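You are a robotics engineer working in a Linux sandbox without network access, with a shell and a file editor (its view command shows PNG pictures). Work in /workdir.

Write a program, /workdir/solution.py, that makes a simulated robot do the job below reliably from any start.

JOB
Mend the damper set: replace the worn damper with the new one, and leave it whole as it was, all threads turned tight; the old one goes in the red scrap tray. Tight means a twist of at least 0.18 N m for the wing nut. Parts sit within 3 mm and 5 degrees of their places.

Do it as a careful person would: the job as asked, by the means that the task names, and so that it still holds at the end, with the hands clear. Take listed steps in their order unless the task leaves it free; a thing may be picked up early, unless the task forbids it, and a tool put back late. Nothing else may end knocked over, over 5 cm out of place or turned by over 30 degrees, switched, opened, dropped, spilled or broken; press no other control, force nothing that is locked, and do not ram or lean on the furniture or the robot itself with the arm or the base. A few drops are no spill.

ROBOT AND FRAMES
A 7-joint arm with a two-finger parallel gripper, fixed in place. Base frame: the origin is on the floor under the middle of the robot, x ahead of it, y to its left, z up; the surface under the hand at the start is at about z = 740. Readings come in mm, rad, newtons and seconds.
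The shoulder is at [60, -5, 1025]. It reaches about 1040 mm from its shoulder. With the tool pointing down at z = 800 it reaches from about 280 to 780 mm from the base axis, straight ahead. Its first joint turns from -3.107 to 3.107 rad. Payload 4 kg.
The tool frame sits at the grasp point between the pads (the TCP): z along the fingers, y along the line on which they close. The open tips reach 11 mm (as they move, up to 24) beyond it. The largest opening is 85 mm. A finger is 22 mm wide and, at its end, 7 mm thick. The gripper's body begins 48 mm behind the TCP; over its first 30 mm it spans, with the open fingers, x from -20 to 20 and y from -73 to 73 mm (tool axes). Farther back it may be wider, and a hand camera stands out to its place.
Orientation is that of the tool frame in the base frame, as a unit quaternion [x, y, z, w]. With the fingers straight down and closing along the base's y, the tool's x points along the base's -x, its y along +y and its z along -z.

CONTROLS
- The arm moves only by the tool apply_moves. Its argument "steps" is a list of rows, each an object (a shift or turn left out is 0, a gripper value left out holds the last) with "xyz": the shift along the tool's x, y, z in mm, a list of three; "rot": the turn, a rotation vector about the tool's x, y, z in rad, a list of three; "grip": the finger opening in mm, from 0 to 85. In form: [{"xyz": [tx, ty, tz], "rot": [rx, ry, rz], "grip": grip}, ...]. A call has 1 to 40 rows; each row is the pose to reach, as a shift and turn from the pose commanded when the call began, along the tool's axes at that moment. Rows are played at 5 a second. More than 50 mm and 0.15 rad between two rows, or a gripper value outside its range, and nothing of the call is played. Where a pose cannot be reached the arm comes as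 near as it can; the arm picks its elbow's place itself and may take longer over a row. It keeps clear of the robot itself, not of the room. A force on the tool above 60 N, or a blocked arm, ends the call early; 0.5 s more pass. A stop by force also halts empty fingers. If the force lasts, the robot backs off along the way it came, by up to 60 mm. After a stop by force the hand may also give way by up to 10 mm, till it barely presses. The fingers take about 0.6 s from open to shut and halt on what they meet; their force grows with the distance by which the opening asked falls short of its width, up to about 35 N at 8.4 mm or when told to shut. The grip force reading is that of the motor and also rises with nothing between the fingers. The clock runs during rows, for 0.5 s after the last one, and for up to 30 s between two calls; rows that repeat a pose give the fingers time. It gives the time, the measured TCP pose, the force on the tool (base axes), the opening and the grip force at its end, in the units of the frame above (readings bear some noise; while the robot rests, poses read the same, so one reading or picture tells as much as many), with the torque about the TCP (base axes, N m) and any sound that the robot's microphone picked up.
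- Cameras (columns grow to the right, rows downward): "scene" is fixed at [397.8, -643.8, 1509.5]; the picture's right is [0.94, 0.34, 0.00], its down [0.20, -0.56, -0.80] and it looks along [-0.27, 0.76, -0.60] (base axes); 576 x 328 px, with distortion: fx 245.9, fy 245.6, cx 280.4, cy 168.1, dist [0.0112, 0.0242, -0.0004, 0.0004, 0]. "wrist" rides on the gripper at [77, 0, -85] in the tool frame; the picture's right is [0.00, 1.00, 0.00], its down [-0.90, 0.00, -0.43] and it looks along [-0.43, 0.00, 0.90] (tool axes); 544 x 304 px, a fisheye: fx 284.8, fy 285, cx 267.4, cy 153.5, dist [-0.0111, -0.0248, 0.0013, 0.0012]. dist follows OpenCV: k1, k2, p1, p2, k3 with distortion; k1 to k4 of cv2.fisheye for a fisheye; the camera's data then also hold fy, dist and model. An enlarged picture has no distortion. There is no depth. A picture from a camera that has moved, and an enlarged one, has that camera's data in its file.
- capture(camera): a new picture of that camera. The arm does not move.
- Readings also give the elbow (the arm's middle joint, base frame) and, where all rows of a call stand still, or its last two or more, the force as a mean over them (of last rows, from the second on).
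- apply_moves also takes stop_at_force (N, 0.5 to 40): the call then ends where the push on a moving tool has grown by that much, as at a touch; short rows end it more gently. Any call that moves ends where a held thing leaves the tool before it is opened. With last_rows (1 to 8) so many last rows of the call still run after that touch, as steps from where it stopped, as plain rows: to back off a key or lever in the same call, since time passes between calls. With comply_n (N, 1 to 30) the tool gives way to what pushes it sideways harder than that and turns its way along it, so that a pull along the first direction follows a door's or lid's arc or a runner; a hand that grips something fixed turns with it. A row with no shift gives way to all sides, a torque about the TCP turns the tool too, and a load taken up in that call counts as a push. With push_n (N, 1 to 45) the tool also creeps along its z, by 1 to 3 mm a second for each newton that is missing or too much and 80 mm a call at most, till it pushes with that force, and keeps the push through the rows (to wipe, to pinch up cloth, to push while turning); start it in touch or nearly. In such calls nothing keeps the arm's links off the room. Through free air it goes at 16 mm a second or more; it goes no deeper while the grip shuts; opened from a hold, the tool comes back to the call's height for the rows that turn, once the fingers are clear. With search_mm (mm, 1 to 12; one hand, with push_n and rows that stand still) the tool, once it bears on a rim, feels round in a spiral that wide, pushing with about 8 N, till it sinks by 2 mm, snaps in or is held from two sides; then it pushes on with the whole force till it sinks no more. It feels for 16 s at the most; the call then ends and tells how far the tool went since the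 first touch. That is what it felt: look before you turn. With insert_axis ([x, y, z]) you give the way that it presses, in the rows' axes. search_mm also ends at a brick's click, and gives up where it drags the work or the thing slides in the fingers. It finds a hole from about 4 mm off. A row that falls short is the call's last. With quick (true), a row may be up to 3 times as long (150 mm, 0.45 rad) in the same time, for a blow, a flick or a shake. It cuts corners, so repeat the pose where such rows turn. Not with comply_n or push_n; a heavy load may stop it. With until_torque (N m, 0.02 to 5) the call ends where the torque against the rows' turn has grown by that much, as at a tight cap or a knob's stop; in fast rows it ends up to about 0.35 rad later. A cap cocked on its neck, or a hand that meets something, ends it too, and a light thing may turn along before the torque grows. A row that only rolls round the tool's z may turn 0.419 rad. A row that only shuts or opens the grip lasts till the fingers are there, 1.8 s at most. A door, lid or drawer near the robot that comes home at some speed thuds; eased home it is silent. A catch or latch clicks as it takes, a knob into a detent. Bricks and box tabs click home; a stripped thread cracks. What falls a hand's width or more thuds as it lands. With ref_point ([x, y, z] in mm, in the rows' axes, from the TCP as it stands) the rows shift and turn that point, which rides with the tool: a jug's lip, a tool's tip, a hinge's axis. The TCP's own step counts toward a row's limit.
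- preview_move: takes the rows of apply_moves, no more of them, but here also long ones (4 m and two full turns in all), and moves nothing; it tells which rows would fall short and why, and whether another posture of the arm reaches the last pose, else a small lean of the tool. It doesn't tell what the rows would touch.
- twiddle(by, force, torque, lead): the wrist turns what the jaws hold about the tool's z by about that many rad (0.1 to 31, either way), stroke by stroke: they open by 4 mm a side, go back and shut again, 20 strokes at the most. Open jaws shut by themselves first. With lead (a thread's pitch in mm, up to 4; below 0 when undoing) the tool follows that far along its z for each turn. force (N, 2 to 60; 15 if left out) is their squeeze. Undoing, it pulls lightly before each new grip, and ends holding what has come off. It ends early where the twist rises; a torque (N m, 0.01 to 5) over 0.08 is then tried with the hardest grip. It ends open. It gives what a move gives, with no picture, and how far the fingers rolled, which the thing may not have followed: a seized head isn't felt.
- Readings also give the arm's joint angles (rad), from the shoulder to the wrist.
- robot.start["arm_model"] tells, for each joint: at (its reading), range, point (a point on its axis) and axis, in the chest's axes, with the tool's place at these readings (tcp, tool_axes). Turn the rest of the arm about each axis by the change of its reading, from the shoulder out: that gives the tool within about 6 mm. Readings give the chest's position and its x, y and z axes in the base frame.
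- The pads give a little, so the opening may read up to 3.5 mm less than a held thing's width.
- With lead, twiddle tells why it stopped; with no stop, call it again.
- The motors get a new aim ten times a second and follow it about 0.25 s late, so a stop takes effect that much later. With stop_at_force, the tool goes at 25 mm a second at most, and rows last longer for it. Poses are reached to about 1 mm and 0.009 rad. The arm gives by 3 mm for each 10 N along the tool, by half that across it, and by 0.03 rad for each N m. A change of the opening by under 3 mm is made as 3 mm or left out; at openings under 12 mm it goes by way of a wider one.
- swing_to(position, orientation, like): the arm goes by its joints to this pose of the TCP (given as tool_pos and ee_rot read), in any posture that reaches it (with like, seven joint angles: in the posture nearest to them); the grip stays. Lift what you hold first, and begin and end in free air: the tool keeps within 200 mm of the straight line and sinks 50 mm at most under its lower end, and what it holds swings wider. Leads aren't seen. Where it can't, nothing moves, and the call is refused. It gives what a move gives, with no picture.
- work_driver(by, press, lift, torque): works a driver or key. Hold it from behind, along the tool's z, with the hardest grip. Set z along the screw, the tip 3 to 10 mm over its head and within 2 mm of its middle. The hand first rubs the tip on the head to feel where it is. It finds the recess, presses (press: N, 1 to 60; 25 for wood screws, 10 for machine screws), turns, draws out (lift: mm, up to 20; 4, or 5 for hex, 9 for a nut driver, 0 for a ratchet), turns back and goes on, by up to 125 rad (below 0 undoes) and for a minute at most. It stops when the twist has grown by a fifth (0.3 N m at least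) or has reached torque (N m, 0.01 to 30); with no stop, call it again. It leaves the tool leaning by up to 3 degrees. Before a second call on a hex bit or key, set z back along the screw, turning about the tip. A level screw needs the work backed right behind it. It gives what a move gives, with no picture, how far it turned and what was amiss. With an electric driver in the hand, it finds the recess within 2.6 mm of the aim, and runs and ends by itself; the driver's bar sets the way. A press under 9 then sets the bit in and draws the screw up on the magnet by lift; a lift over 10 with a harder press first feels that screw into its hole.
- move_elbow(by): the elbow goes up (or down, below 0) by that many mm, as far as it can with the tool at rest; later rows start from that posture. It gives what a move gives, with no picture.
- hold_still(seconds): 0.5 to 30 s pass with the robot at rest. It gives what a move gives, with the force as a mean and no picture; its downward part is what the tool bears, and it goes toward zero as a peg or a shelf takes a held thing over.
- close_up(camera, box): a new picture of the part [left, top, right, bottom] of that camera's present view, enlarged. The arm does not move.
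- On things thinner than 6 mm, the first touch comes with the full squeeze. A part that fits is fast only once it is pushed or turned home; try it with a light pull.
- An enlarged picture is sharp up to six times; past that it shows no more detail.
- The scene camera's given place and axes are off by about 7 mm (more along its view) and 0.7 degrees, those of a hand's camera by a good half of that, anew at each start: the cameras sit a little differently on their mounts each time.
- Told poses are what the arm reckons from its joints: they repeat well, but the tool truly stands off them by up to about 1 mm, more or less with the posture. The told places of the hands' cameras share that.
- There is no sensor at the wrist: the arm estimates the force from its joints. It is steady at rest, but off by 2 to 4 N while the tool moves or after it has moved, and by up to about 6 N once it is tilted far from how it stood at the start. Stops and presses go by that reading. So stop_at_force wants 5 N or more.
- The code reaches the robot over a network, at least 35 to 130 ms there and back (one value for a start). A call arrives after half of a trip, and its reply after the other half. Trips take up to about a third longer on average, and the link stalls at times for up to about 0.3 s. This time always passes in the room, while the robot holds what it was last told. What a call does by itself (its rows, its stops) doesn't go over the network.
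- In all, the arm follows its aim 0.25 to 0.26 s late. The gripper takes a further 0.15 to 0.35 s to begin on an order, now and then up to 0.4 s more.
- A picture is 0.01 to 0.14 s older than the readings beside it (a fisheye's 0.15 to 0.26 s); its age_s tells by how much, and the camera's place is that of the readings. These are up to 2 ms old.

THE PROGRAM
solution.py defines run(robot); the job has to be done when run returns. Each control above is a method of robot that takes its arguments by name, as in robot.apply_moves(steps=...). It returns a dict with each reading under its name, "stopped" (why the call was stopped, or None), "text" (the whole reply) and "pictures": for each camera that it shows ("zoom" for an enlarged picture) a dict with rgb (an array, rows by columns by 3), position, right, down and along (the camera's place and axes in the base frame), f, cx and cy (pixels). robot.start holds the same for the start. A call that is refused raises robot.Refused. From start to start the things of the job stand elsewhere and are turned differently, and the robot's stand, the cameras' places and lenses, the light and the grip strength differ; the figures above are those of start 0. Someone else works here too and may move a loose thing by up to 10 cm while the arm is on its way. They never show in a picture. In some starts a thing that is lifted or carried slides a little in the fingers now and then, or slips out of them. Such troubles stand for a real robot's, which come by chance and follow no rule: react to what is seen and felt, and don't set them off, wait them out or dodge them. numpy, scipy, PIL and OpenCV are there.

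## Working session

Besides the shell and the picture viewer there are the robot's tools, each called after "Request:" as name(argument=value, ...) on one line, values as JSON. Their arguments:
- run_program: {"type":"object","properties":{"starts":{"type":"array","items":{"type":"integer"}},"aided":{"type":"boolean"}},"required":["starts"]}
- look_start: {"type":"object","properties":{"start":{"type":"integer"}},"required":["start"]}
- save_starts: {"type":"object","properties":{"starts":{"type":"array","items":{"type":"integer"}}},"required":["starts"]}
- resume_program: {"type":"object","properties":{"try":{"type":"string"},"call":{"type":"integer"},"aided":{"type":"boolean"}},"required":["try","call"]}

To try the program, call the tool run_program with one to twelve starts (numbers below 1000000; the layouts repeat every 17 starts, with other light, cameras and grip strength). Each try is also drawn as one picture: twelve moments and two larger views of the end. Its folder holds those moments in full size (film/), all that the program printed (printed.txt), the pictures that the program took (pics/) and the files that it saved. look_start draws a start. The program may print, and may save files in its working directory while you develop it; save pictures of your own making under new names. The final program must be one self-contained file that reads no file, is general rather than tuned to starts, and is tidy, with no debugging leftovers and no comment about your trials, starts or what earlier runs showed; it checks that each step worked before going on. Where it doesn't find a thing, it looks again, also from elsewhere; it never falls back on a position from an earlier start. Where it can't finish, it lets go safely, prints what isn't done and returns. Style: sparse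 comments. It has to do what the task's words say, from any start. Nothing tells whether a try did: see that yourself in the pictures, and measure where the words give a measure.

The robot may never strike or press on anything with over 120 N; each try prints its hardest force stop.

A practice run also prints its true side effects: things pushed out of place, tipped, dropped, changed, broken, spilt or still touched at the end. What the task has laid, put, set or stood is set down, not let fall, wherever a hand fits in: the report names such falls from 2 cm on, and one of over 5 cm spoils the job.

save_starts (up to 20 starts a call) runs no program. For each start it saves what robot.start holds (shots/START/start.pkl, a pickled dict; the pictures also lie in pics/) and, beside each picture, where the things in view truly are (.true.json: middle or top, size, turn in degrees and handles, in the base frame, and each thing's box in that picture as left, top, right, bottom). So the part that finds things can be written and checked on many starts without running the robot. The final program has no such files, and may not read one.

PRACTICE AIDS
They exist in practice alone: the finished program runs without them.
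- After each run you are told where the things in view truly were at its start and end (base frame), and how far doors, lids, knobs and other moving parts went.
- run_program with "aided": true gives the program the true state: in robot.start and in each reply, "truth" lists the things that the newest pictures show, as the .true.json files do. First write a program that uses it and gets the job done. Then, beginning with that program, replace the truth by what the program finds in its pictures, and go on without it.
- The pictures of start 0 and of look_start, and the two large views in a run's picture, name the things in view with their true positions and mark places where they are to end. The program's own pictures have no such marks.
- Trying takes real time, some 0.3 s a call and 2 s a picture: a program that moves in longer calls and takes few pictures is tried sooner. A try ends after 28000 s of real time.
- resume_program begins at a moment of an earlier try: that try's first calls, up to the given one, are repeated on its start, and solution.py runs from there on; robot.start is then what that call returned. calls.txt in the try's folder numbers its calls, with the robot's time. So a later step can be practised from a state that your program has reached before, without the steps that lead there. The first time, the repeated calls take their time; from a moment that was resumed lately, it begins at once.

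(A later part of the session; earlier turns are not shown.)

```bash
cd /workdir && cat src/c_vision.py src/d_models.py
```

```text
# ---------------------------------------------------------------- pictures

CAMERA_AXES = np.array([[0, 1, 0], [-0.9026, 0, -0.4305], [-0.4305, 0, 0.9026]]).T
CAMERA_AXES = Rotation.from_matrix(CAMERA_AXES).as_matrix()
CAMERA_PLACE = vec(77, 0, -84)
MOUNT_SPREAD = vec(4, 4, 4, 0.008, 0.008, 0.008, 0.003)


class Shot:
    """A picture with its camera. A hand camera's mount is corrected by the shared array `mount`."""

    def __init__(self, picture, tool_pos=None, opening=85.0, mount=None, table=None):
        self.rgb = picture["rgb"]
        self.size = vec(*self.rgb.shape[1::-1])
        self.focal = vec(picture["f"], picture.get("fy", picture["f"]))
        self.centre = vec(picture["cx"], picture["cy"])
        self.lens, self.dist = picture.get("model"), picture.get("dist")
        axes = Rotation.from_matrix(np.array([picture[k] for k in ("right", "down", "along")]).T).as_matrix()
        self.fixed = vec(*picture["position"]), axes
        self.tool = None if tool_pos is None else (vec(*tool_pos), axes @ CAMERA_AXES.T)
        self.opening = round(opening)
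        self.mount = np.zeros(7) if mount is None else mount
        self.table = self.table_colour() if table is None else table

    @cached_property
    def tone(self):
        return cv2.GaussianBlur(np.sqrt(self.rgb.astype(np.float32) + 6) * 16, (0, 0), 0.8)

    @cached_property
    def logs(self):
        r, g, b = cv2.split(np.log(cv2.GaussianBlur(self.rgb.astype(np.float32), (0, 0), 0.7) + 8))
        return np.dstack([r - g, b - g, (r + g + b) / 3])

    def table_colour(self):
        points = lattice(np.arange(-900, 900, 15), np.arange(-900, 900, 15), [TABLE])
        seen = lookup(self.logs, self.project(points[self.sees(points)]))
        return np.median(seen[seen[:, 0] < np.percentile(seen[:, 0], 10) + 0.05], 0)

    @cached_property
    def paint(self):
        """How well each pixel suits each colour, judged against the green of the table."""
        red, blue, light = cv2.split(self.logs - self.table)
        glare = ramp(np.float32(self.rgb.min(2)), 225, 245)
        grey = ramp(red, 0.09, 0.16) * ramp(red, 0.34, 0.28) * ramp(blue, -0.06, -0.01)
        return dict(green=ramp(abs(red), 0.15, 0.08), other=ramp(abs(red), 0.08, 0.15),
                    white=np.maximum(grey * ramp(blue, 0.2, 0.14) * ramp(light, -0.15, 0.15), glare),
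                    gold=ramp(red, 0.15, 0.25) * ramp(blue, -0.16, -0.3), red=ramp(red, 0.6, 0.8),
                    felt=ramp(red, -0.15, -0.35))

    @cached_property
    def green(self):
        return cv2.erode(cv2.medianBlur(np.float32(self.paint["green"] > 0.5), 3), np.ones((3, 3)))

    @cached_property
    def lit(self):
        return np.float32(self.logs[..., 2] > np.median(self.logs[self.green > 0, 2]) - 0.25)

    def camera(self, mount=None, tool=None):
        if self.tool is None:
            return self.fixed
        mount = self.mount if mount is None else mount
        return chain(tool or self.tool, nudge((CAMERA_PLACE, CAMERA_AXES), mount))

    @property
    def eye(self):
        return self.camera()[0]

    def project(self, points, mount=None, tool=None):
        eye, axes = self.camera(mount, tool)
        local = (points - eye) @ axes
        flat = local[..., :2] / np.maximum(local[..., 2:], 1e-3)
        if self.lens:
            r = np.maximum(norm(flat), 1e-9)[..., None]
            k = self.dist
            if self.lens == "fisheye":
                a = np.arctan(r)
                flat = flat * a / r * (1 + a ** 2 * (k[0] + a ** 2 * (k[1] + a ** 2 * (k[2] + a ** 2 * k[3]))))
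            else:
                flat = flat * (1 + k[0] * r ** 2 + k[1] * r ** 4)
        return self.centre + flat * self.focal * (1 + (self.mount if mount is None else mount)[6])

    def from_tool(self):
        """The same picture, with the tool's frame as its world."""
        shot = copy(self)
        shot.tool = np.zeros(3), np.eye(3)
        return shot

    def colour(self, name, points):
        return lookup(self.paint[name], self.project(points)) * self.sees(points)

    def inside(self, uv, margin=2):
        return ((uv > margin) & (uv < self.size - 1 - margin)).all(-1)

    def sees(self, points, margin=2):
        """Which points are in the picture and not behind the fingers."""
        flat = points.reshape(-1, 3)
        seen = self.inside(self.project(flat), margin)
        if self.tool is not None:
            back = inverse(self.tool)
            seen[seen] = ~fingers(self.opening).hides(put(back, self.eye), put(back, flat[seen]), 1.0)
        return seen.reshape(points.shape[:-1])


def lookup(image, uv):
    flat = uv.reshape(-1, 2).astype(np.float32)
    count = len(flat)
    grid = np.resize(flat, (count // 1024 + 1, 1024, 2)) if count else np.zeros((1, 1024, 2), np.float32)
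    values = cv2.remap(image, grid, None, cv2.INTER_LINEAR, borderMode=cv2.BORDER_REPLICATE)
    return values.reshape((-1,) + image.shape[2:])[:count].reshape(uv.shape[:-1] + image.shape[2:])


def visible_edges(shot, shape, pose, others=()):
    """The edge samples in sight, and how many to judge by, so that a pose buried in other things cannot score."""
    eye = put(inverse(pose), shot.eye)
    which = np.flatnonzero(shape.facing(eye))
    which = which[shot.sees(put(pose, shape.samples(eye, which)), 4)]
    local = shape.samples(eye, which)
    hidden = shape.hides(eye, local)
    in_the_open = (~hidden).sum()
    for other, other_pose in others:
        back = inverse(other_pose)
        hidden |= other.hides(put(back, shot.eye), put(back, put(pose, local)), 0.5)
    return which[~hidden], local[~hidden], max((~hidden).sum(), 0.4 * in_the_open)


def match_edges(shot, shape, pose, reach, others=()):
    """Finds each visible edge sample in the picture, within about `reach` mm of where it should be."""
    which, local, tried = visible_edges(shot, shape, pose, others)
    points = put(pose, local)
    uv = shot.project(points)
    along = unit(shot.project(points + 0.1 * shape.tangents[which] @ pose[1].T) - uv)
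    across = along[:, ::-1] * [1, -1]
    scale = shot.focal[0] / norm(points - shot.eye)
    sigma = np.maximum(reach * scale / 2, 0.9)
    span = int(2.5 * sigma.max(initial=1)) + 3
    steps = np.arange(-span, span + 1)
    line = uv[:, None] + steps[:, None] * across[:, None]
    smear = np.clip(0.25 * scale, 0.7, 2.0)[:, None, None] * along[:, None]
    profile = np.mean([lookup(shot.tone, line + k * smear) for k in range(-2, 3)], 0)
    slope = norm(np.gradient(profile, axis=1))
    middle = slope[:, 1:-1]
    peak = (middle >= slope[:, :-2]) & (middle > slope[:, 2:]) & (middle > 2.5)
    merit = peak * np.minimum(middle, 20) * np.exp(-0.5 * (steps[1:-1] / sigma[:, None]) ** 2)
    best, rows = merit.argmax(1), np.arange(len(uv))
    a, b, c = (slope[rows, best + k] for k in range(3))
    shift = steps[best + 1] + 0.5 * (a - c) / np.minimum(a - 2 * b + c, -1e-6)
    found = (merit[rows, best] > 0) & (abs(shift) < 2.5 * sigma)
    return dict(which=which[found], local=local[found], uv=(uv + shift[:, None] * across)[found],
                across=across[found], weight=np.minimum(b / 10, 1)[found], sigma=sigma[found],
                scale=scale[found], shift=shift[found], tried=tried)


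def agreement(matches):
    """The share of edge samples that have an edge right where they should."""
    close = sum((abs(m["shift"]) < np.maximum(0.25 * m["scale"], 0.8)).sum() for m in matches)
    return close / max(sum(m["tried"] for m in matches), 20)


def fit(shots, shape, pose, spread, reaches, others=(), calibrate=False, play=0.25):
    """Aligns a shape with the edges in the shots and returns its pose and their agreement.

    spread is how far the pose may be off (3 shifts, 3 turns); play is the arm's error from shot to shot.
    """
    mount = shots[0].mount
    wobble = np.tile(vec(1, 1, 1, 0.002, 0.002, 0.002) * (play if len(shots) > 1 else 1e-4), len(shots))
    prior = np.r_[spread, MOUNT_SPREAD if calibrate else np.full(7, 1e-6), wobble]
    x = np.zeros(len(prior))
    x[6:13] = mount
    aim = np.zeros(len(prior))
    aim[6:13] = 0 if calibrate else mount
    tools = [shot.tool for shot in shots]

    def residual(i, m, y):
        tool = tools[i] and nudge(tools[i], y[13 + 6 * i:])
        uv = shots[i].project(put(nudge(pose, y), m["local"]), y[6:13], tool)
        return ((uv - m["uv"]) * m["across"]).sum(1)

    def match(reach):
        for i, shot in enumerate(shots):
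            shot.tool = tools[i] and nudge(tools[i], x[13 + 6 * i:])
        return [match_edges(shot, shape, nudge(pose, x), reach, others) for shot in shots]

    for reach in reaches:
        matches = match(reach)
        for _ in range(3):
            H, g = np.diag(prior ** -2.0), (x - aim) / prior ** 2
            for i, m in enumerate(matches):
                free = np.r_[0:13 if calibrate else 6, 13 + 6 * i:19 + 6 * i]
                r = residual(i, m, x)
                J = np.array([residual(i, m, x + 1e-5 * (np.arange(len(x)) == k)) - r for k in free]).T / 1e-5
                w = m["weight"] / (1 + (r / (0.6 * m["sigma"])) ** 2) / (1.5 * m["sigma"]) ** 2
                H[np.ix_(free, free)] += J.T @ (w[:, None] * J)
                g[free] += J.T @ (w * r)
            x -= np.linalg.solve(H, g)
        if calibrate:
            mount[:] = x[6:13]
    score = agreement(match(0.3))
    for shot, tool in zip(shots, tools):
        shot.tool = tool
    return nudge(pose, x), score


# ---------------------------------------------------------------- the parts
# The set's frame lies on the table under the rail's middle, with y along the rail.
# A damper's frame lies between the ends of its head, z up, with the wire on its -y side.

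SIDE_VIEW, END_VIEW = np.array([EX, EZ, -EY]), np.array([EY, EZ, EX])
SLOTS = [(vec(0, -68.6 + 29 * i, 84.6), np.eye(3)) for i in range(6)]
WIRE_TIP = vec(0, -13.5, -57.3)
GUIDE_TOP, STRING_TOP, RAIL_SEAT, RAIL_TOP, STUD_TOP, STUD_Y = 57.5, 74.3, 100.0, 116.0, 122.0, 108.0
TRAY_FLOOR, THREAD_PITCH = 4.0, 1.0


def damper_shape(step):
    shape = Shape(step)
    outline = [(-27, -3.3), (27, -3.3), (27, 3.2), (19.7, 8.6), (7.9, 11), (-7.9, 11), (-19.7, 8.6), (-27, 3.2)]
    shape.prism(outline, -5.9, 5.9, SIDE_VIEW, rounded=(3, 4, 5, 6))
    for x in ((7.8, 26.9), (-26.9, -7.8)):
        shape.prism([(-5.9, -3.3), (-5.9, -5.2), (-0.9, -16.5), (0.9, -16.5), (5.9, -5.2), (5.9, -3.3)], *x, END_VIEW)
    shape.rod((0, -5.9, 3.9), (0, -11.5, 3.9), 1.1)
    shape.rod((0, -11.5, 3.9), (0, -13.5, 1.9), 1.1, False)
    shape.rod((0, -13.5, 1.9), WIRE_TIP, 1.1)
    shape.mark(WIRE_TIP - 0.4 * EX, WIRE_TIP + 0.4 * EX)
    return shape.done()


def nut_shape():
    shape = Shape(0.8)
    shape.rod((0, 0, 0), (0, 0, 9), 7)
    for z, facing in ((9, 1), (0, -1)):
        shape.ring(z * EZ, 7, facing, wall=1)
        shape.ring(z * EZ, 3.13, facing)
    for s in (1, -1):
        shape.prism([(7, 0), (16, 8.9), (15.6, 17.9), (9.1, 17.9), (5.2, 9)], -1.57, 1.57, SIDE_VIEW * [[s], [1], [s]])
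    return shape.done()


def rail_shape():
    shape = Shape(1.2, 18)
    shape.box((-8.9, 8.9), (-120.9, 120.9), (4.1, 16))
    shape.box((-8, 8), (-89.5, 89.5), (0, 4.1), False)
    shape.step = 0.7
    for y in (STUD_Y, -STUD_Y):
        shape.ring(vec(0, y, 16), 3.4)
        shape.ring(vec(0, y, 4.1), 3.4, -1)
    return shape.done()


def frame_shape(fine=True):
    shape = Shape(4.0)
    shape.box((-103, 103), (-135, 135), (0, 12.3))
    shape.box((-11, 11), (-99.5, 99.5), (44.5, GUIDE_TOP), fine)
    for s in (1, -1):
        shape.box(sorted((s * 78.8, s * 100)), (-104, 104), (12.3, 67.8))
        shape.rod((0, s * STUD_Y, 12.3), (0, s * STUD_Y, 104), 6.9)
        shape.rod((0, s * STUD_Y, 104), (0, s * STUD_Y, STUD_TOP - 2), 2.85, fine)
        shape.rod((0, s * STUD_Y, STUD_TOP - 2), (0, s * STUD_Y, STUD_TOP), 1.95, False)
        if fine:
            shape.ring(vec(0, s * STUD_Y, 104), 6.9, wall=1)
            shape.ring(vec(0, s * STUD_Y, STUD_TOP), 1.95, wall=1)
    for (_, y, _), _ in SLOTS if fine else ():
        shape.ring(vec(0, y + WIRE_TIP[1], GUIDE_TOP), 5.15)
        for side in (y - 4.5, y + 4.5):
            shape.rod((-91, side, 72.9), (91, side, 72.9), 1.4)
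            for x in (-94.3, 94.3):
                shape.rod((x, side, 67.8), (x, side, 79), 2.6)
                shape.ring(vec(x, side, 79), 2.6, wall=1)
    return shape


@lru_cache(None)
def set_shape(slots, rail, fine=True):
    shape, damper = frame_shape(fine), damper_shape(4.0)
    for i in slots:
        shape.add(damper, SLOTS[i], fine)
    if rail:
        shape.add(RAIL, (RAIL_SEAT * EZ, np.eye(3)))
    return shape.done()


def stud_shape():
    shape = Shape(0.4)
    shape.rod((0, 0, RAIL_TOP - STUD_TOP), (0, 0, -2), 2.85)
    shape.rod((0, 0, -2), (0, 0, 0), 1.95, False)
    shape.ring(0 * EZ, 1.95, wall=1)
    return shape.done()


@lru_cache(None)
def bulk_shape(rail):
    """Bounds of the whole set as seen from above, for keeping the hand off it."""
    boxes = [((-103, 103), (-135, 135), 12.3), ((-91, 91), (-75, 83), STRING_TOP), ((-11, 11), (-100, 100), GUIDE_TOP),
             ((-27, 27), (-84, 83), 96)]
    for s in (1, -1):
        boxes += [((78 * s, 100 * s), (-104, 104), 68), ((91 * s, 97 * s), (-76, 84), 79),
                  ((-7, 7), (101 * s, 115 * s), 104), ((-4, 4), (104 * s, 112 * s), STUD_TOP)]
        boxes += [((-9, 9), (0, 121 * s), RAIL_TOP), ((-16, 16), (92 * s, 124 * s), 134)] if rail else []
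    shape = Shape()
    for x, y, top in boxes:
        shape.box(sorted(x), sorted(y), (0, top), False)
    return shape.done()


def tray_shape():
    shape = Shape()
    shape.box((-65, 65), (-75, 75), (0, TRAY_FLOOR), False)
    for s in (1, -1):
        shape.box(sorted((s * 58, s * 67)), (-77, 77), (0, 26), False)
        shape.box((-67, 67), sorted((s * 68, s * 77)), (0, 26), False)
    return shape.done()


def tip_reach(opening):
    return np.interp(opening, [0, 14, 30, 44, 54, 70, 85], [24, 24, 23.2, 21.6, 19.8, 16, 11])


@lru_cache(None)
def fingers(opening):
    """Generous bounds of what the fingers hide from the hand camera."""
    shape, tip, h = Shape(), tip_reach(opening), opening / 2
    for s in (1, -1):
        shape.box((-11, 11), sorted((s * (h + 0.3), s * (h + 8))), (tip - 38, tip), False)
        shape.box((-8, 8), sorted((s * (h + 7), s * (h + 17))), (tip - 38, tip - 3), False)
        shape.box((-19, 19), sorted((s * max(h - 30, 0), s * (h + 42))), (-70, tip - 40), False)
    return shape.done()


@lru_cache(None)
def hand_points(opening):
    """Points on the outside of the hand and its camera, in the tool's frame."""
    tip, h = tip_reach(opening), opening / 2
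    knuckle = max(65, h + 32)
    side = np.vstack([lattice(np.linspace(-11, 11, 12), [h + 0.5], [tip]),
                      lattice([-11, 0, 11], [h + 0.5, h + 7.5], tip - vec(0, 3, 6, 12, 20, 29, 38)),
                      lattice([-8, 0, 8], [h + 16], tip - vec(11, 20, 29)),
                      lattice([-14, 0, 14], [h + 8, h + 19, h + 30], tip - vec(38, 52)),
                      lattice([-20, -7, 7, 20], np.linspace(0, knuckle, 7), [-48]),
                      lattice([-20, -7, 7, 20], [knuckle], [-60, -72, -84]),
                      lattice([-58, -47], [0, 12, 24], [-80, -100, -120]),
                      lattice([80], [0, 22, 45], [-130, -155]),
                      [(x, y, z) for x, z in ((67, -91), (78, -86), (88, -81), (93, -92), (98, -104)) for y in (0, 7, 14)],
                      [(43 * np.cos(a), 43 * np.sin(a), z) for a in np.linspace(0, PI, 10) for z in (-85, -105, -130, -170)]])
    return np.vstack([side, side * [1, -1, 1]])


DAMPER, NUT, RAIL, STUD, TRAY = damper_shape(1.2), nut_shape(), rail_shape(), stud_shape(), tray_shape()
```

```bash
cd /workdir && cat src/e_find.py src/f_arm.py
```

```text
# ---------------------------------------------------------------- finding things

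def within(x, y, x0=-1.0, y0=-1.0):
    return lambda u, v: (u < x) & (v < y) & (u > x0) & (v > y0)


def border(x, y, width):
    return lambda u, v: (u < x + width) & (v < y + width) & ((u > x) | (v > y))


# How a thing looks from above: its height, its size, the cell for the search, and (colour, weight, region).
SET_LOOK = 60, 180, 6, [("gold", 0.4, within(102, 104, 77)), ("gold", -0.4, within(25, 100)), ("other", 0.3, within(90, 115)),
                        ("green", 0.3, border(112, 140, 24)), ("gold", -0.5, border(125, 150, 24)),
                        ("red", -0.5, within(90, 115))]
TRAY_LOOK = 18, 115, 4, [("red", 1, within(62, 72)), ("red", -1, border(67, 77, 10))]
FELT_LOOK = 15, 38, 1.5, [("white", 1, within(25, 4, 9)), ("white", -0.7, within(5.5, 4)), ("white", -1, border(29, 11, 6)),
                          ("other", -0.3, border(29, 24, 6))]


def scan(shot, look, centre, half, count=1):
    """The places round a centre that best show a look, as (score, pose); half a turn is not told apart."""
    height, size, cell, pattern = look
    span, near = np.arange(-half - size, half + size, cell), np.arange(-int(size / cell), int(size / cell) + 1) * cell
    points = lattice(centre[0] + span, centre[1] + span, [TABLE + height]).reshape(len(span), -1, 3)
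    uv, seen = shot.project(points), shot.sees(points)
    layers = {name: np.float32(lookup(shot.paint[name], uv) * seen) for name, _, _ in pattern}
    yaws = np.linspace(0, PI, int(1.5 * size / cell), endpoint=False)
    best, turned = np.full(seen.shape, -1.0), np.zeros(seen.shape)
    for yaw in yaws:
        u, v = abs(lattice(near, near) @ turn(yaw * EZ)[:2, :2]).T.reshape(2, len(near), -1)
        kernels = dict.fromkeys(layers, 0)
        for name, weight, region in pattern:
            kernels[name] += weight * region(u, v) / region(u, v).sum()
        score = sum(cv2.filter2D(layers[name], -1, kernels[name], borderType=cv2.BORDER_CONSTANT) for name in layers)
        turned[score > best] = yaw
        best = np.maximum(best, score)
    best[norm(points[..., :2] - centre[:2]) > half] = -1
    places = []
    for _ in range(count):
        i = np.unravel_index(best.argmax(), best.shape)
        places.append((best[i], level(*points[i][:2], turned[i], height)))
        best[norm(points - points[i]) < 0.6 * size] = -1
    return places


def resting(shape, R, place):
    """The pose in which a shape, turned by R, lies with its middle over a place."""
    corners = shape.corners @ R.T
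    low, high = corners.min(0), corners.max(0)
    return place - vec(*(low + high)[:2] / 2, low[2]), R


def lying(pitch, roll=0.0, yaw=0.0):
    """A damper's axes: at pitch 0 the wire lies under the head, at PI it lies on top."""
    return turn(yaw * EZ) @ turn((PI / 2 + pitch) * EX) @ turn(roll * EZ)


def on_ray(shot, point, z):
    return point + (shot.eye - point) * (z - point[2]) / (shot.eye[2] - point[2])


def damper_guesses(shot, felts):
    for flip in (0, PI):
        for pitch, roll in ((0, 0), (0, 0.38), (0, -0.38), (0.73, 0), (PI / 2, 0), (PI, 0)):
            R = turn(flip * EZ) @ felts[1] @ lying(pitch, roll)
            middle = put(resting(DAMPER, R, TABLE * EZ), -10.5 * EZ)
            yield on_ray(shot, felts[0], middle[2] + 3) - 3 * EZ + 10.5 * R[:, 2], R


def best_fit(shots, shape, guesses, spread, reach, others=()):
    """Fits each guess roughly, the best few finely, and returns the best pose with its agreement."""
    rough = [fit(shots, shape, guess, spread, (reach, 0.6 * reach, 0.35 * reach), others) for guess in guesses]
    rough.sort(key=lambda result: -result[1])
    fine = [fit(shots, shape, pose, spread, (0.4 * reach, 1.2, 0.8, 0.5), others) for pose, _ in rough[:3]]
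    return max(fine, key=lambda result: result[1])


def place_camera(shots, shape, pose, spread):
    """Fits the shape in each shot alone, then finds the camera's mount and the pose that agree with all."""
    guesses = [pose] + [(pose[0] + shift, pose[1]) for shift in lattice([-8, 8], [-8, 8], [0])]
    found = [best_fit([shot], shape, guesses, (8, 8, 8, 0.015, 0.015, 0.02), 10) for shot in shots]
    corners, prior = lattice([-100, 100], [-110, 110], [10, 100]), np.r_[spread, MOUNT_SPREAD]
    seen = [(shot, shot.project(put(alone, corners)), ramp(score, 0.3, 0.5)) for shot, (alone, score) in zip(shots, found)]

    def residual(x):
        points, mount = put(nudge(pose, x * prior), corners), (x * prior)[6:]
        return np.concatenate([x] + [weight * (shot.project(points, mount) - uv).ravel() for shot, uv, weight in seen])

    x = least_squares(residual, np.zeros(len(prior)), loss="soft_l1").x * prior
    shots[0].mount[:] = x[6:]
    return nudge(pose, x)


def square(centre, half):
    return centre + lattice([-half, half], [-half, half], [0])


def bare(shots, points, shaded=False):
    """Which points lie over bare table. Dark green may be a glossy wall, so there the space above must be empty too."""
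    columns = (points * [1, 1, 0])[:, None] + np.outer(TABLE + np.arange(0, 91, 7), EZ)
    free = np.zeros(len(points), bool)
    for shot in shots:
        uv = shot.project(columns)
        green = (lookup(shot.green, uv) > 0.8) & shot.inside(uv)
        free |= green[:, 0] & ((lookup(shot.lit, uv[:, 0]) > 0.8) | green.all(1) | shaded)
    return free


def covered(shot, things):
    """The pixels on and round the (shape, pose) things."""
    mask = np.zeros(shot.rgb.shape[:2], np.uint8)
    for shape, pose in things:
        uv = shot.project(put(pose, shape.points))
        if shot.inside(uv).any():
            cv2.fillConvexPoly(mask, cv2.convexHull(np.int32(uv[shot.inside(uv, -30)] + 0.5)), 1)
    return cv2.dilate(mask, None, iterations=2) > 0


def changes(old, new, gone, present):
    """How surely each pixel shows something new, by two pictures from one place; NaN where there is no telling."""
    points = put(new.camera(), lattice([-150, 0, 150], [-100, 0, 100], [330]))
    shift = cv2.estimateAffine2D(old.project(points), new.project(points))[0]
    was = cv2.warpAffine(old.logs, shift, new.logs.shape[1::-1], borderMode=cv2.BORDER_REPLICATE)
    now = new.logs - np.median(new.logs - was, (0, 1))
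    step = now - np.clip(now, (cv2.erode(was, None) + was) / 2, (cv2.dilate(was, None) + was) / 2)
    sure = ramp(norm(cv2.medianBlur(step, 3) * [1, 0.8, 0.22]), 0.035, 0.1)
    sure[covered(new, [thing for thing in gone if on_table(*thing)])] = 1
    sure[covered(new, [thing for thing in gone if not on_table(*thing)] + present)] = np.nan
    return np.float32(np.where(new.paint["green"] > 0.9, 0, sure))


def on_table(shape, pose):
    return put(pose, shape.corners)[:, 2].min() < TABLE + 3.2


def presence(views, blocker, points):
    """How surely something new stands at each point, by the (shot, changes) views that have it in sight."""
    votes = np.array([np.where(shot.inside(uv := shot.project(points)), lookup(image, uv), np.nan) for shot, image in views])
    likely, back = np.nansum(votes, 0) > 0.8, inverse(blocker[1])
    for row, (shot, _) in zip(votes, views):
        hidden = ~shot.sees(points[likely]) | blocker[0].hides(put(back, shot.eye), put(back, points[likely]))
        row[likely] = np.where(hidden, np.nan, row[likely])
    return np.nansum(votes, 0) / (np.isfinite(votes).sum(0) + 0.6) * likely


def lumps(shape, sense, bench, last):
    """The middles of the new lumps on the bench; those that suit the shape's size and its last place come first."""
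    axes = np.arange(-400, 220, 4.0), np.arange(-480, 480, 4.0), np.arange(3, 140, 4.0)
    cells = put(bench, lattice(*axes))
    volume = np.concatenate([sense(part) for part in np.array_split(cells, 6)])
    labels = ndimage.label(volume.reshape([len(axis) for axis in axes]) > 0.64)[0].ravel()
    sizes, size = np.bincount(labels), np.prod(np.ptp(shape.corners, axis=0)) * len(shape.body) / 20000 / 32
    middles = [(i, cells[labels == i].mean(0)) for i in np.argsort(-sizes[1:])[:12] + 1]
    middles.sort(key=lambda lump: abs(np.log(sizes[lump[0]] / size)) + norm((lump[1] - last)[:2]) / 120)
    return [middle for _, middle in middles[:5]]


def likely_poses(shape, sense, centre, count=60):
    """Poses near a centre in which the shape fills what is new and little else, the best first, and the best merit."""
    rng = np.random.default_rng(0)
    cell, half = 1.2 + shape.radius / 50, 1.4 * shape.radius + 22
    axes = [np.arange(c - half, c + half, cell) for c in centre[:2]] + [np.arange(TABLE, TABLE + 170, cell)]
    cells = lattice(*axes)
    volume = sense(cells)
    grid = np.pad(volume.reshape([len(axis) for axis in axes]), 1)
    probes = np.vstack([shape.body[:80], rng.choice(shape.points, 40), shape.scatter(3.5, 7)[:90]]) - shape.middle

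    def merit(p, turned):
        points = p[:, None] + probes @ turned.inv().as_matrix()
        values = grid[tuple(np.int32(np.clip((points - cells[0]) / cell + 1.5, 0, np.array(grid.shape) - 1)).T)]
        return values[:120].mean(0) - 0.6 * values[120:].mean(0) - ramp(norm((p - centre)[:, :2]), 0.4 * half, half)

    odds = volume ** 6 * np.exp(-(norm((cells - centre)[:, :2]) / shape.radius) ** 2) + 1e-12
    p, turned = cells[rng.choice(len(cells), 1500, p=odds / odds.sum())], Rotation.random(1500, random_state=1)
    best = merit(p, turned)
    for size in np.geomspace(1, 0.1, 140):
        steps = size * rng.normal(size=(2, len(p), 3)) * rng.random((2, len(p), 1)) ** 2
        q, tried = p + 0.5 * shape.radius * steps[0], Rotation.from_rotvec(0.8 * steps[1]) * turned
        better = (score := merit(q, tried)) > best
        p[better], turned[better], best[better] = q[better], tried[better], score[better]
    kept = []
    for i in np.argsort(-best):
        if len(kept) < count and all(norm(p[i] - p[k]) > 5 or (turned[i].inv() * turned[k]).magnitude() > 0.4 for k in kept):
            kept.append(i)
    return [(p[i] - turned[i].apply(shape.middle), turned[i].as_matrix()) for i in kept], best.max()


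def any_fit(shots, shape, guesses, others):
    """Fits a shape that may lie any way up, and tries the poses that look much like the best one."""
    spread = np.r_[4, 4, 4, np.full(3, 6 / shape.radius)]
    long, across = np.eye(3)[np.argsort(-shape.body.std(0))[:2]]
    best = best_fit(shots, shape, guesses, spread, 5, others)
    for _ in range(3):
        twins = [swivel(swivel(best[0], shape.middle, roll * long), shape.middle, flip * across)
                 for roll, flip in lattice(np.arange(12) * PI / 6, [0, PI])]
        twins += [chain(best[0], (shift * long, np.eye(3))) for shift in np.linspace(-0.3, 0.3, 13) * shape.radius]
        last, best = best, max(best, best_fit(shots, shape, twins, spread, 5, others), key=lambda result: result[1])
        if best[1] < last[1] + 0.03:
            break
    return best


# ---------------------------------------------------------------- the arm

class Kinematics:
    """The arm as two links with a ball wrist and the elbow up."""

    def __init__(self, start):
        model = start["arm_model"]
        chest = vec(*start["chest position"]), np.array(start["chest axes"], float).T
        points = put(chest, np.array(model["point"]))
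        self.shoulder = vec(*points[0][:2], points[1][2])
        self.upper, self.fore = norm(points[3] - points[1]), norm(points[5] - points[3])
        self.hand = norm(put(chest, vec(*model["tcp"])) - points[5])
        self.reach = self.upper + self.fore - 4.5
        self.limits = np.array(model["range"])[:, 1]
        self.axes = list(zip(points, np.array(model["axis"]) @ chest[1].T, model["at"]))
        self.tool = chain(chest, (vec(*model["tcp"]), np.array(model["tool_axes"], float).T))

    def forward(self, joints):
        pose = self.tool
        for (point, axis, at), q in zip(self.axes[::-1], joints[::-1]):
            R = turn(axis * (q - at))
            pose = chain((point - R @ point, R), pose)
        return pose

    def wrist(self, pose):
        return pose[0] - self.hand * pose[1][:, 2]

    def stretch(self, pose):
        return norm(self.wrist(pose) - self.shoulder)

    def bearing(self, pose):
        return heading(pose[0] - self.shoulder)

    def twist(self, pose):
        """The hand's turn from where its camera faces away from the shoulder."""
        return wrap(heading(pose[1][:, 1]) + PI / 2 - self.bearing(pose))

    def posture(self, pose):
        way, a, b = self.wrist(pose) - self.shoulder, self.upper, self.fore
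        d = np.clip(norm(way), a - b + 1, a + b - 1)
        lean = np.arctan2(norm(way[:2]), way[2]) - np.arccos((a * a + d * d - b * b) / (2 * a * d))
        bend = np.arccos((d * d - a * a - b * b) / (2 * a * b))
        M = (turn(heading(way) * EZ) @ turn((lean + bend) * EY)).T @ pose[1]
        return vec(heading(way), lean, 0, bend, -heading(M[:, 2]), np.arccos(M[2, 2]), heading(M[2]))

    def ease(self, pose):
        """The least margin, about in rad, to a joint's end or a straight wrist; below 0 the pose will not do."""
        q = self.posture(pose)
        return min((self.limits - 0.08 - abs(q)).min(), q[5] - 0.2, 2.3 - abs(q[4]), (self.reach - self.stretch(pose)) / 100)


class Arm:
    def __init__(self, robot):
        self.robot = robot
        self.model = Kinematics(robot.start)
        self.mount, self.table = np.zeros(7), None
        self.held, self.load = None, np.zeros((0, 3))
        self.hills = []
        self.read(robot.start)
        self.aim = self.pose

    def read(self, reply):
        self.pose = vec(*reply["tool_pos"]), Rotation.from_quat(reply["ee_rot"]).as_matrix()
        self.joints = vec(*reply["joint angles"])
        self.opening = reply["opening"]
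        self.force, self.torque = vec(*reply["ft_force"]), vec(*reply["wrist_torque"])
        self.stopped = reply["stopped"]

    @property
    def lag(self):
        """How much higher the tool stands than it was told to."""
        return self.pose[0][2] - self.aim[0][2]

    def check_hold(self):
        if self.held and (self.opening < self.held - 4.5 or "left the" in (self.stopped or "")):
            self.held, self.load = None, self.load[:0]
            raise Trouble("a part slipped out of the fingers")

    def play(self, poses, **options):
        """Goes through the poses. Returns False where a force, a torque or the arm's reach ended the way."""
        for first in range(0, len(poses), 40):
            back, part = inverse(self.aim), poses[first:first + 40]
            rows = [chain(back, pose) for pose in part]
            self.read(self.robot.apply_moves(steps=[{"xyz": p.tolist(), "rot": rotvec(R).tolist()} for p, R in rows],
                                             **options))
            short = norm(self.pose[0] - part[-1][0]) > 8 or norm(rotvec(self.pose[1] @ part[-1][1].T)) > 0.06
            self.aim = self.pose if self.stopped or short else part[-1]
            self.check_hold()
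            if self.stopped or short:
                return False
        return True

    def line(self, goal, step=20.0, **options):
        (p, R), w = self.aim, rotvec(goal[1] @ self.aim[1].T)
        n = int(max(norm(goal[0] - p) / step, norm(w) / 0.12)) + 1
        return self.play([(p + (goal[0] - p) * k / n, turn(w * k / n) @ R) for k in range(1, n + 1)], **options)

    def rise(self, by, step=15.0, **options):
        return self.line(self.lifted(self.aim, self.aim[0][2] + by) if by > 0 else raised(self.aim, by), step, **options)

    def lower(self, goal, step=2.0):
        """Goes down to the goal or to a touch, and returns how much of the way is left."""
        for _ in range(4):
            if self.line(goal, step, stop_at_force=6) and self.lag < 1.5:
                return 0.0
            touch = self.aim = self.pose
            if touch[0][2] - goal[0][2] < 2:
                break
            self.rise(-2, 1.0)
            if self.lag > 1.2:
                self.line(touch)
                break
        return self.pose[0][2] - goal[0][2]

    def spin(self, angle, rise=0.0, step=0.4, **options):
        """Rolls the hand about its own axis; a positive angle is counter-clockwise from above."""
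        n = min(int(abs(angle) / step) + 1, 40)
        rows = [{"xyz": [0, 0, -rise * k / n], "rot": [0, 0, -angle * k / n]} for k in range(1, n + 1)]
        start, goal = self.aim, chain(self.aim, (-rise * EZ, turn(-angle * EZ)))
        self.read(self.robot.apply_moves(steps=rows, **options))
        turned = angle / 2 + wrap(heading(self.pose[1][:, 0]) - heading(start[1][:, 0]) - angle / 2)
        whole = not self.stopped and abs(turned - angle) < 0.1
        self.aim = goal if whole else chain(start, (-rise * turned / angle * EZ, turn(-turned * EZ)))
        self.check_hold()
        return angle if whole else turned

    def arc(self, start, goal):
        """Poses on a way round the shoulder that keeps the last joint within its range."""
        model = self.model
        ends = []
        for p, R in (start, goal):
            bearing, twist = model.bearing((p, R)), model.twist((p, R))
            lean = rotvec(turn(-(bearing + twist) * EZ) @ R @ pointing(0).T)
            ends.append(np.r_[bearing, twist, norm((p - model.shoulder)[:2]), p[2], lean])
        change = ends[1] - ends[0]
        length = norm(vec(change[0] * max(ends[0][2], ends[1][2]), change[2], change[3]))
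        n = int(max(length / (25 if self.held else 35), (abs(change[0] + change[1]) + norm(change[4:])) / 0.135)) + 1
        poses = []
        for k in range(1, n):
            bearing, twist, radius, z, *lean = ends[0] + change * k / n
            p = vec(*model.shoulder[:2], z) + radius * vec(np.cos(bearing), np.sin(bearing), 0)
            poses.append((p, turn((bearing + twist) * EZ) @ turn(lean) @ pointing(0)))
        return [start] + poses + [goal]

    def shortfall(self, pose, floor):
        """How far the hand and its load lie under the height that is safe for travel."""
        points = put(pose, np.vstack([hand_points(round(self.opening)), self.load]))
        safe = np.full(len(points), float(floor))
        for frame, half, height in self.hills:
            over = (abs(put(inverse(frame), points)[:, :2]) < half).all(1)
            safe[over] = np.maximum(safe[over], height)
        return (TABLE + safe - points[:, 2]).max()

    def lifted(self, pose, z):
        """The pose raised to z, as far as the arm reaches."""
        rise = min(z - pose[0][2], 600)
        while rise > 0 and self.model.stretch(raised(pose, rise)) > self.model.reach:
            rise -= 1
        return raised(pose, max(rise, 0))

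    def go(self, goal, floor=105.0):
        """Moves through free air: straight up, across at a safe height, and straight down."""
        way = self.arc(self.aim, goal)
        lacks = [self.shortfall(pose, floor) for pose in way]
        height = max((pose[0][2] + lack for pose, lack in zip(way, lacks) if lack > 0), default=0)
        way = [self.lifted(pose, height) for pose in way]
        if way[0][0][2] > self.aim[0][2] + 1 and not self.line(way[0]):
            raise Trouble("the way up is barred")
        self.raise_elbow()
        smooth = self.joints[5] > 0.1 and all(self.model.ease(pose) > -0.08 for pose in way[3:-1])
        if not (smooth and self.play(way[1:])):
            if smooth and self.stopped:
                raise Trouble("the hand met something on its way")
            self.swing(goal)
        self.raise_elbow()
        if self.joints[5] < 0:
            self.swing(goal)
        if norm(self.aim[0] - goal[0]) > 0.1 and not self.line(goal):
            raise Trouble("the way down is barred")
        self.settle(goal, 1.2, 1)

    def swing(self, goal):
        """Goes by the joints, in short hops, to a pose well over the goal."""
        for floor in (200, 260, 320):
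            start, end = (self.lifted(pose, pose[0][2] + self.shortfall(pose, floor)) for pose in (self.aim, goal))
            self.line(start)
            target = self.model.posture(end)
            hops = np.linspace(self.joints, target, int(abs(target - self.joints).max() / 0.7) + 2)[1:]
            if all(self.shortfall(self.model.forward(joints), 170) < 0 for joints in hops[:-1]):
                break
        for joints in hops:
            p, R = self.model.forward(joints)
            try:
                self.read(self.robot.swing_to(position=p.tolist(), like=joints.tolist(),
                                              orientation=Rotation.from_matrix(R).as_quat().tolist()))
            except self.robot.Refused as refusal:
                raise Trouble(f"the arm finds no way: {refusal}")
            self.aim = self.pose
            self.check_hold()
            if norm(self.pose[0] - p) > 10:
                raise Trouble("the hand met something on its way")
        self.line(end)

    def settle(self, goal, tolerance=0.3, tries=4):
        """Works off what the arm's friction leaves of the way to the goal."""
        for _ in range(tries):
            if max(norm(self.pose[0] - goal[0]), 100 * norm(rotvec(self.pose[1] @ goal[1].T))) < tolerance:
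                break
            self.aim = self.pose
            self.line(goal)
        self.aim = goal

    def raise_elbow(self):
        if abs(self.joints[2]) > 0.55:
            try:
                self.read(self.robot.move_elbow(by=300))
            except self.robot.Refused:
                return
            self.check_hold()

    def grip(self, opening):
        self.held, self.load = None, self.load[:0]
        self.read(self.robot.apply_moves(steps=[{"grip": float(opening)}]))
        return self.opening

    def rest(self):
        self.read(self.robot.hold_still(seconds=0.5))
        self.check_hold()

    def snap(self, points=None):
        """A picture from the hand: whole, or enlarged round the given points."""
        self.rest()
        if points is None:
            picture = self.lens = self.robot.capture(camera="wrist")["pictures"]["wrist"]
        else:
            whole = Shot(self.lens, self.pose[0], self.opening, self.mount, self.table)
            whole.tool = self.pose
            uv = np.clip(whole.project(points), 0, whole.size - 1)
            half = np.clip(np.ptp(uv, axis=0).max() / 2, 45, 150)
            middle = np.clip((uv.min(0) + uv.max(0)) / 2, half, whole.size - half)
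            box = [int(v) for v in np.r_[middle - half, middle + half]]
            picture = self.robot.close_up(camera="wrist", box=box)["pictures"]["zoom"]
        return Shot(picture, self.pose[0], self.opening, self.mount, self.table)

    def view(self, target, distance, yaw, tilt=0.0):
        """Points the hand camera at the target from about that side, as the arm's reach allows."""
        across = unit(np.cross(target - self.model.shoulder, EZ))
        for swerve in (0, 0.5, -0.5, 1, -1, 2, -2):
            for lean in (0, 0.2, -0.2, 0.4, -0.4):
                R = turn(lean * across) @ pointing(yaw + swerve, tilt)
                pose = target - R @ (CAMERA_PLACE + distance * CAMERA_AXES[:, 2]), R
                while self.shortfall(pose, 70) > 0:
                    pose = chain(pose, (-10 * CAMERA_AXES[:, 2], np.eye(3)))
                if self.model.ease(pose) > 0.1:
                    return self.go(pose, 70)
        raise Trouble("a place cannot be looked at")
```

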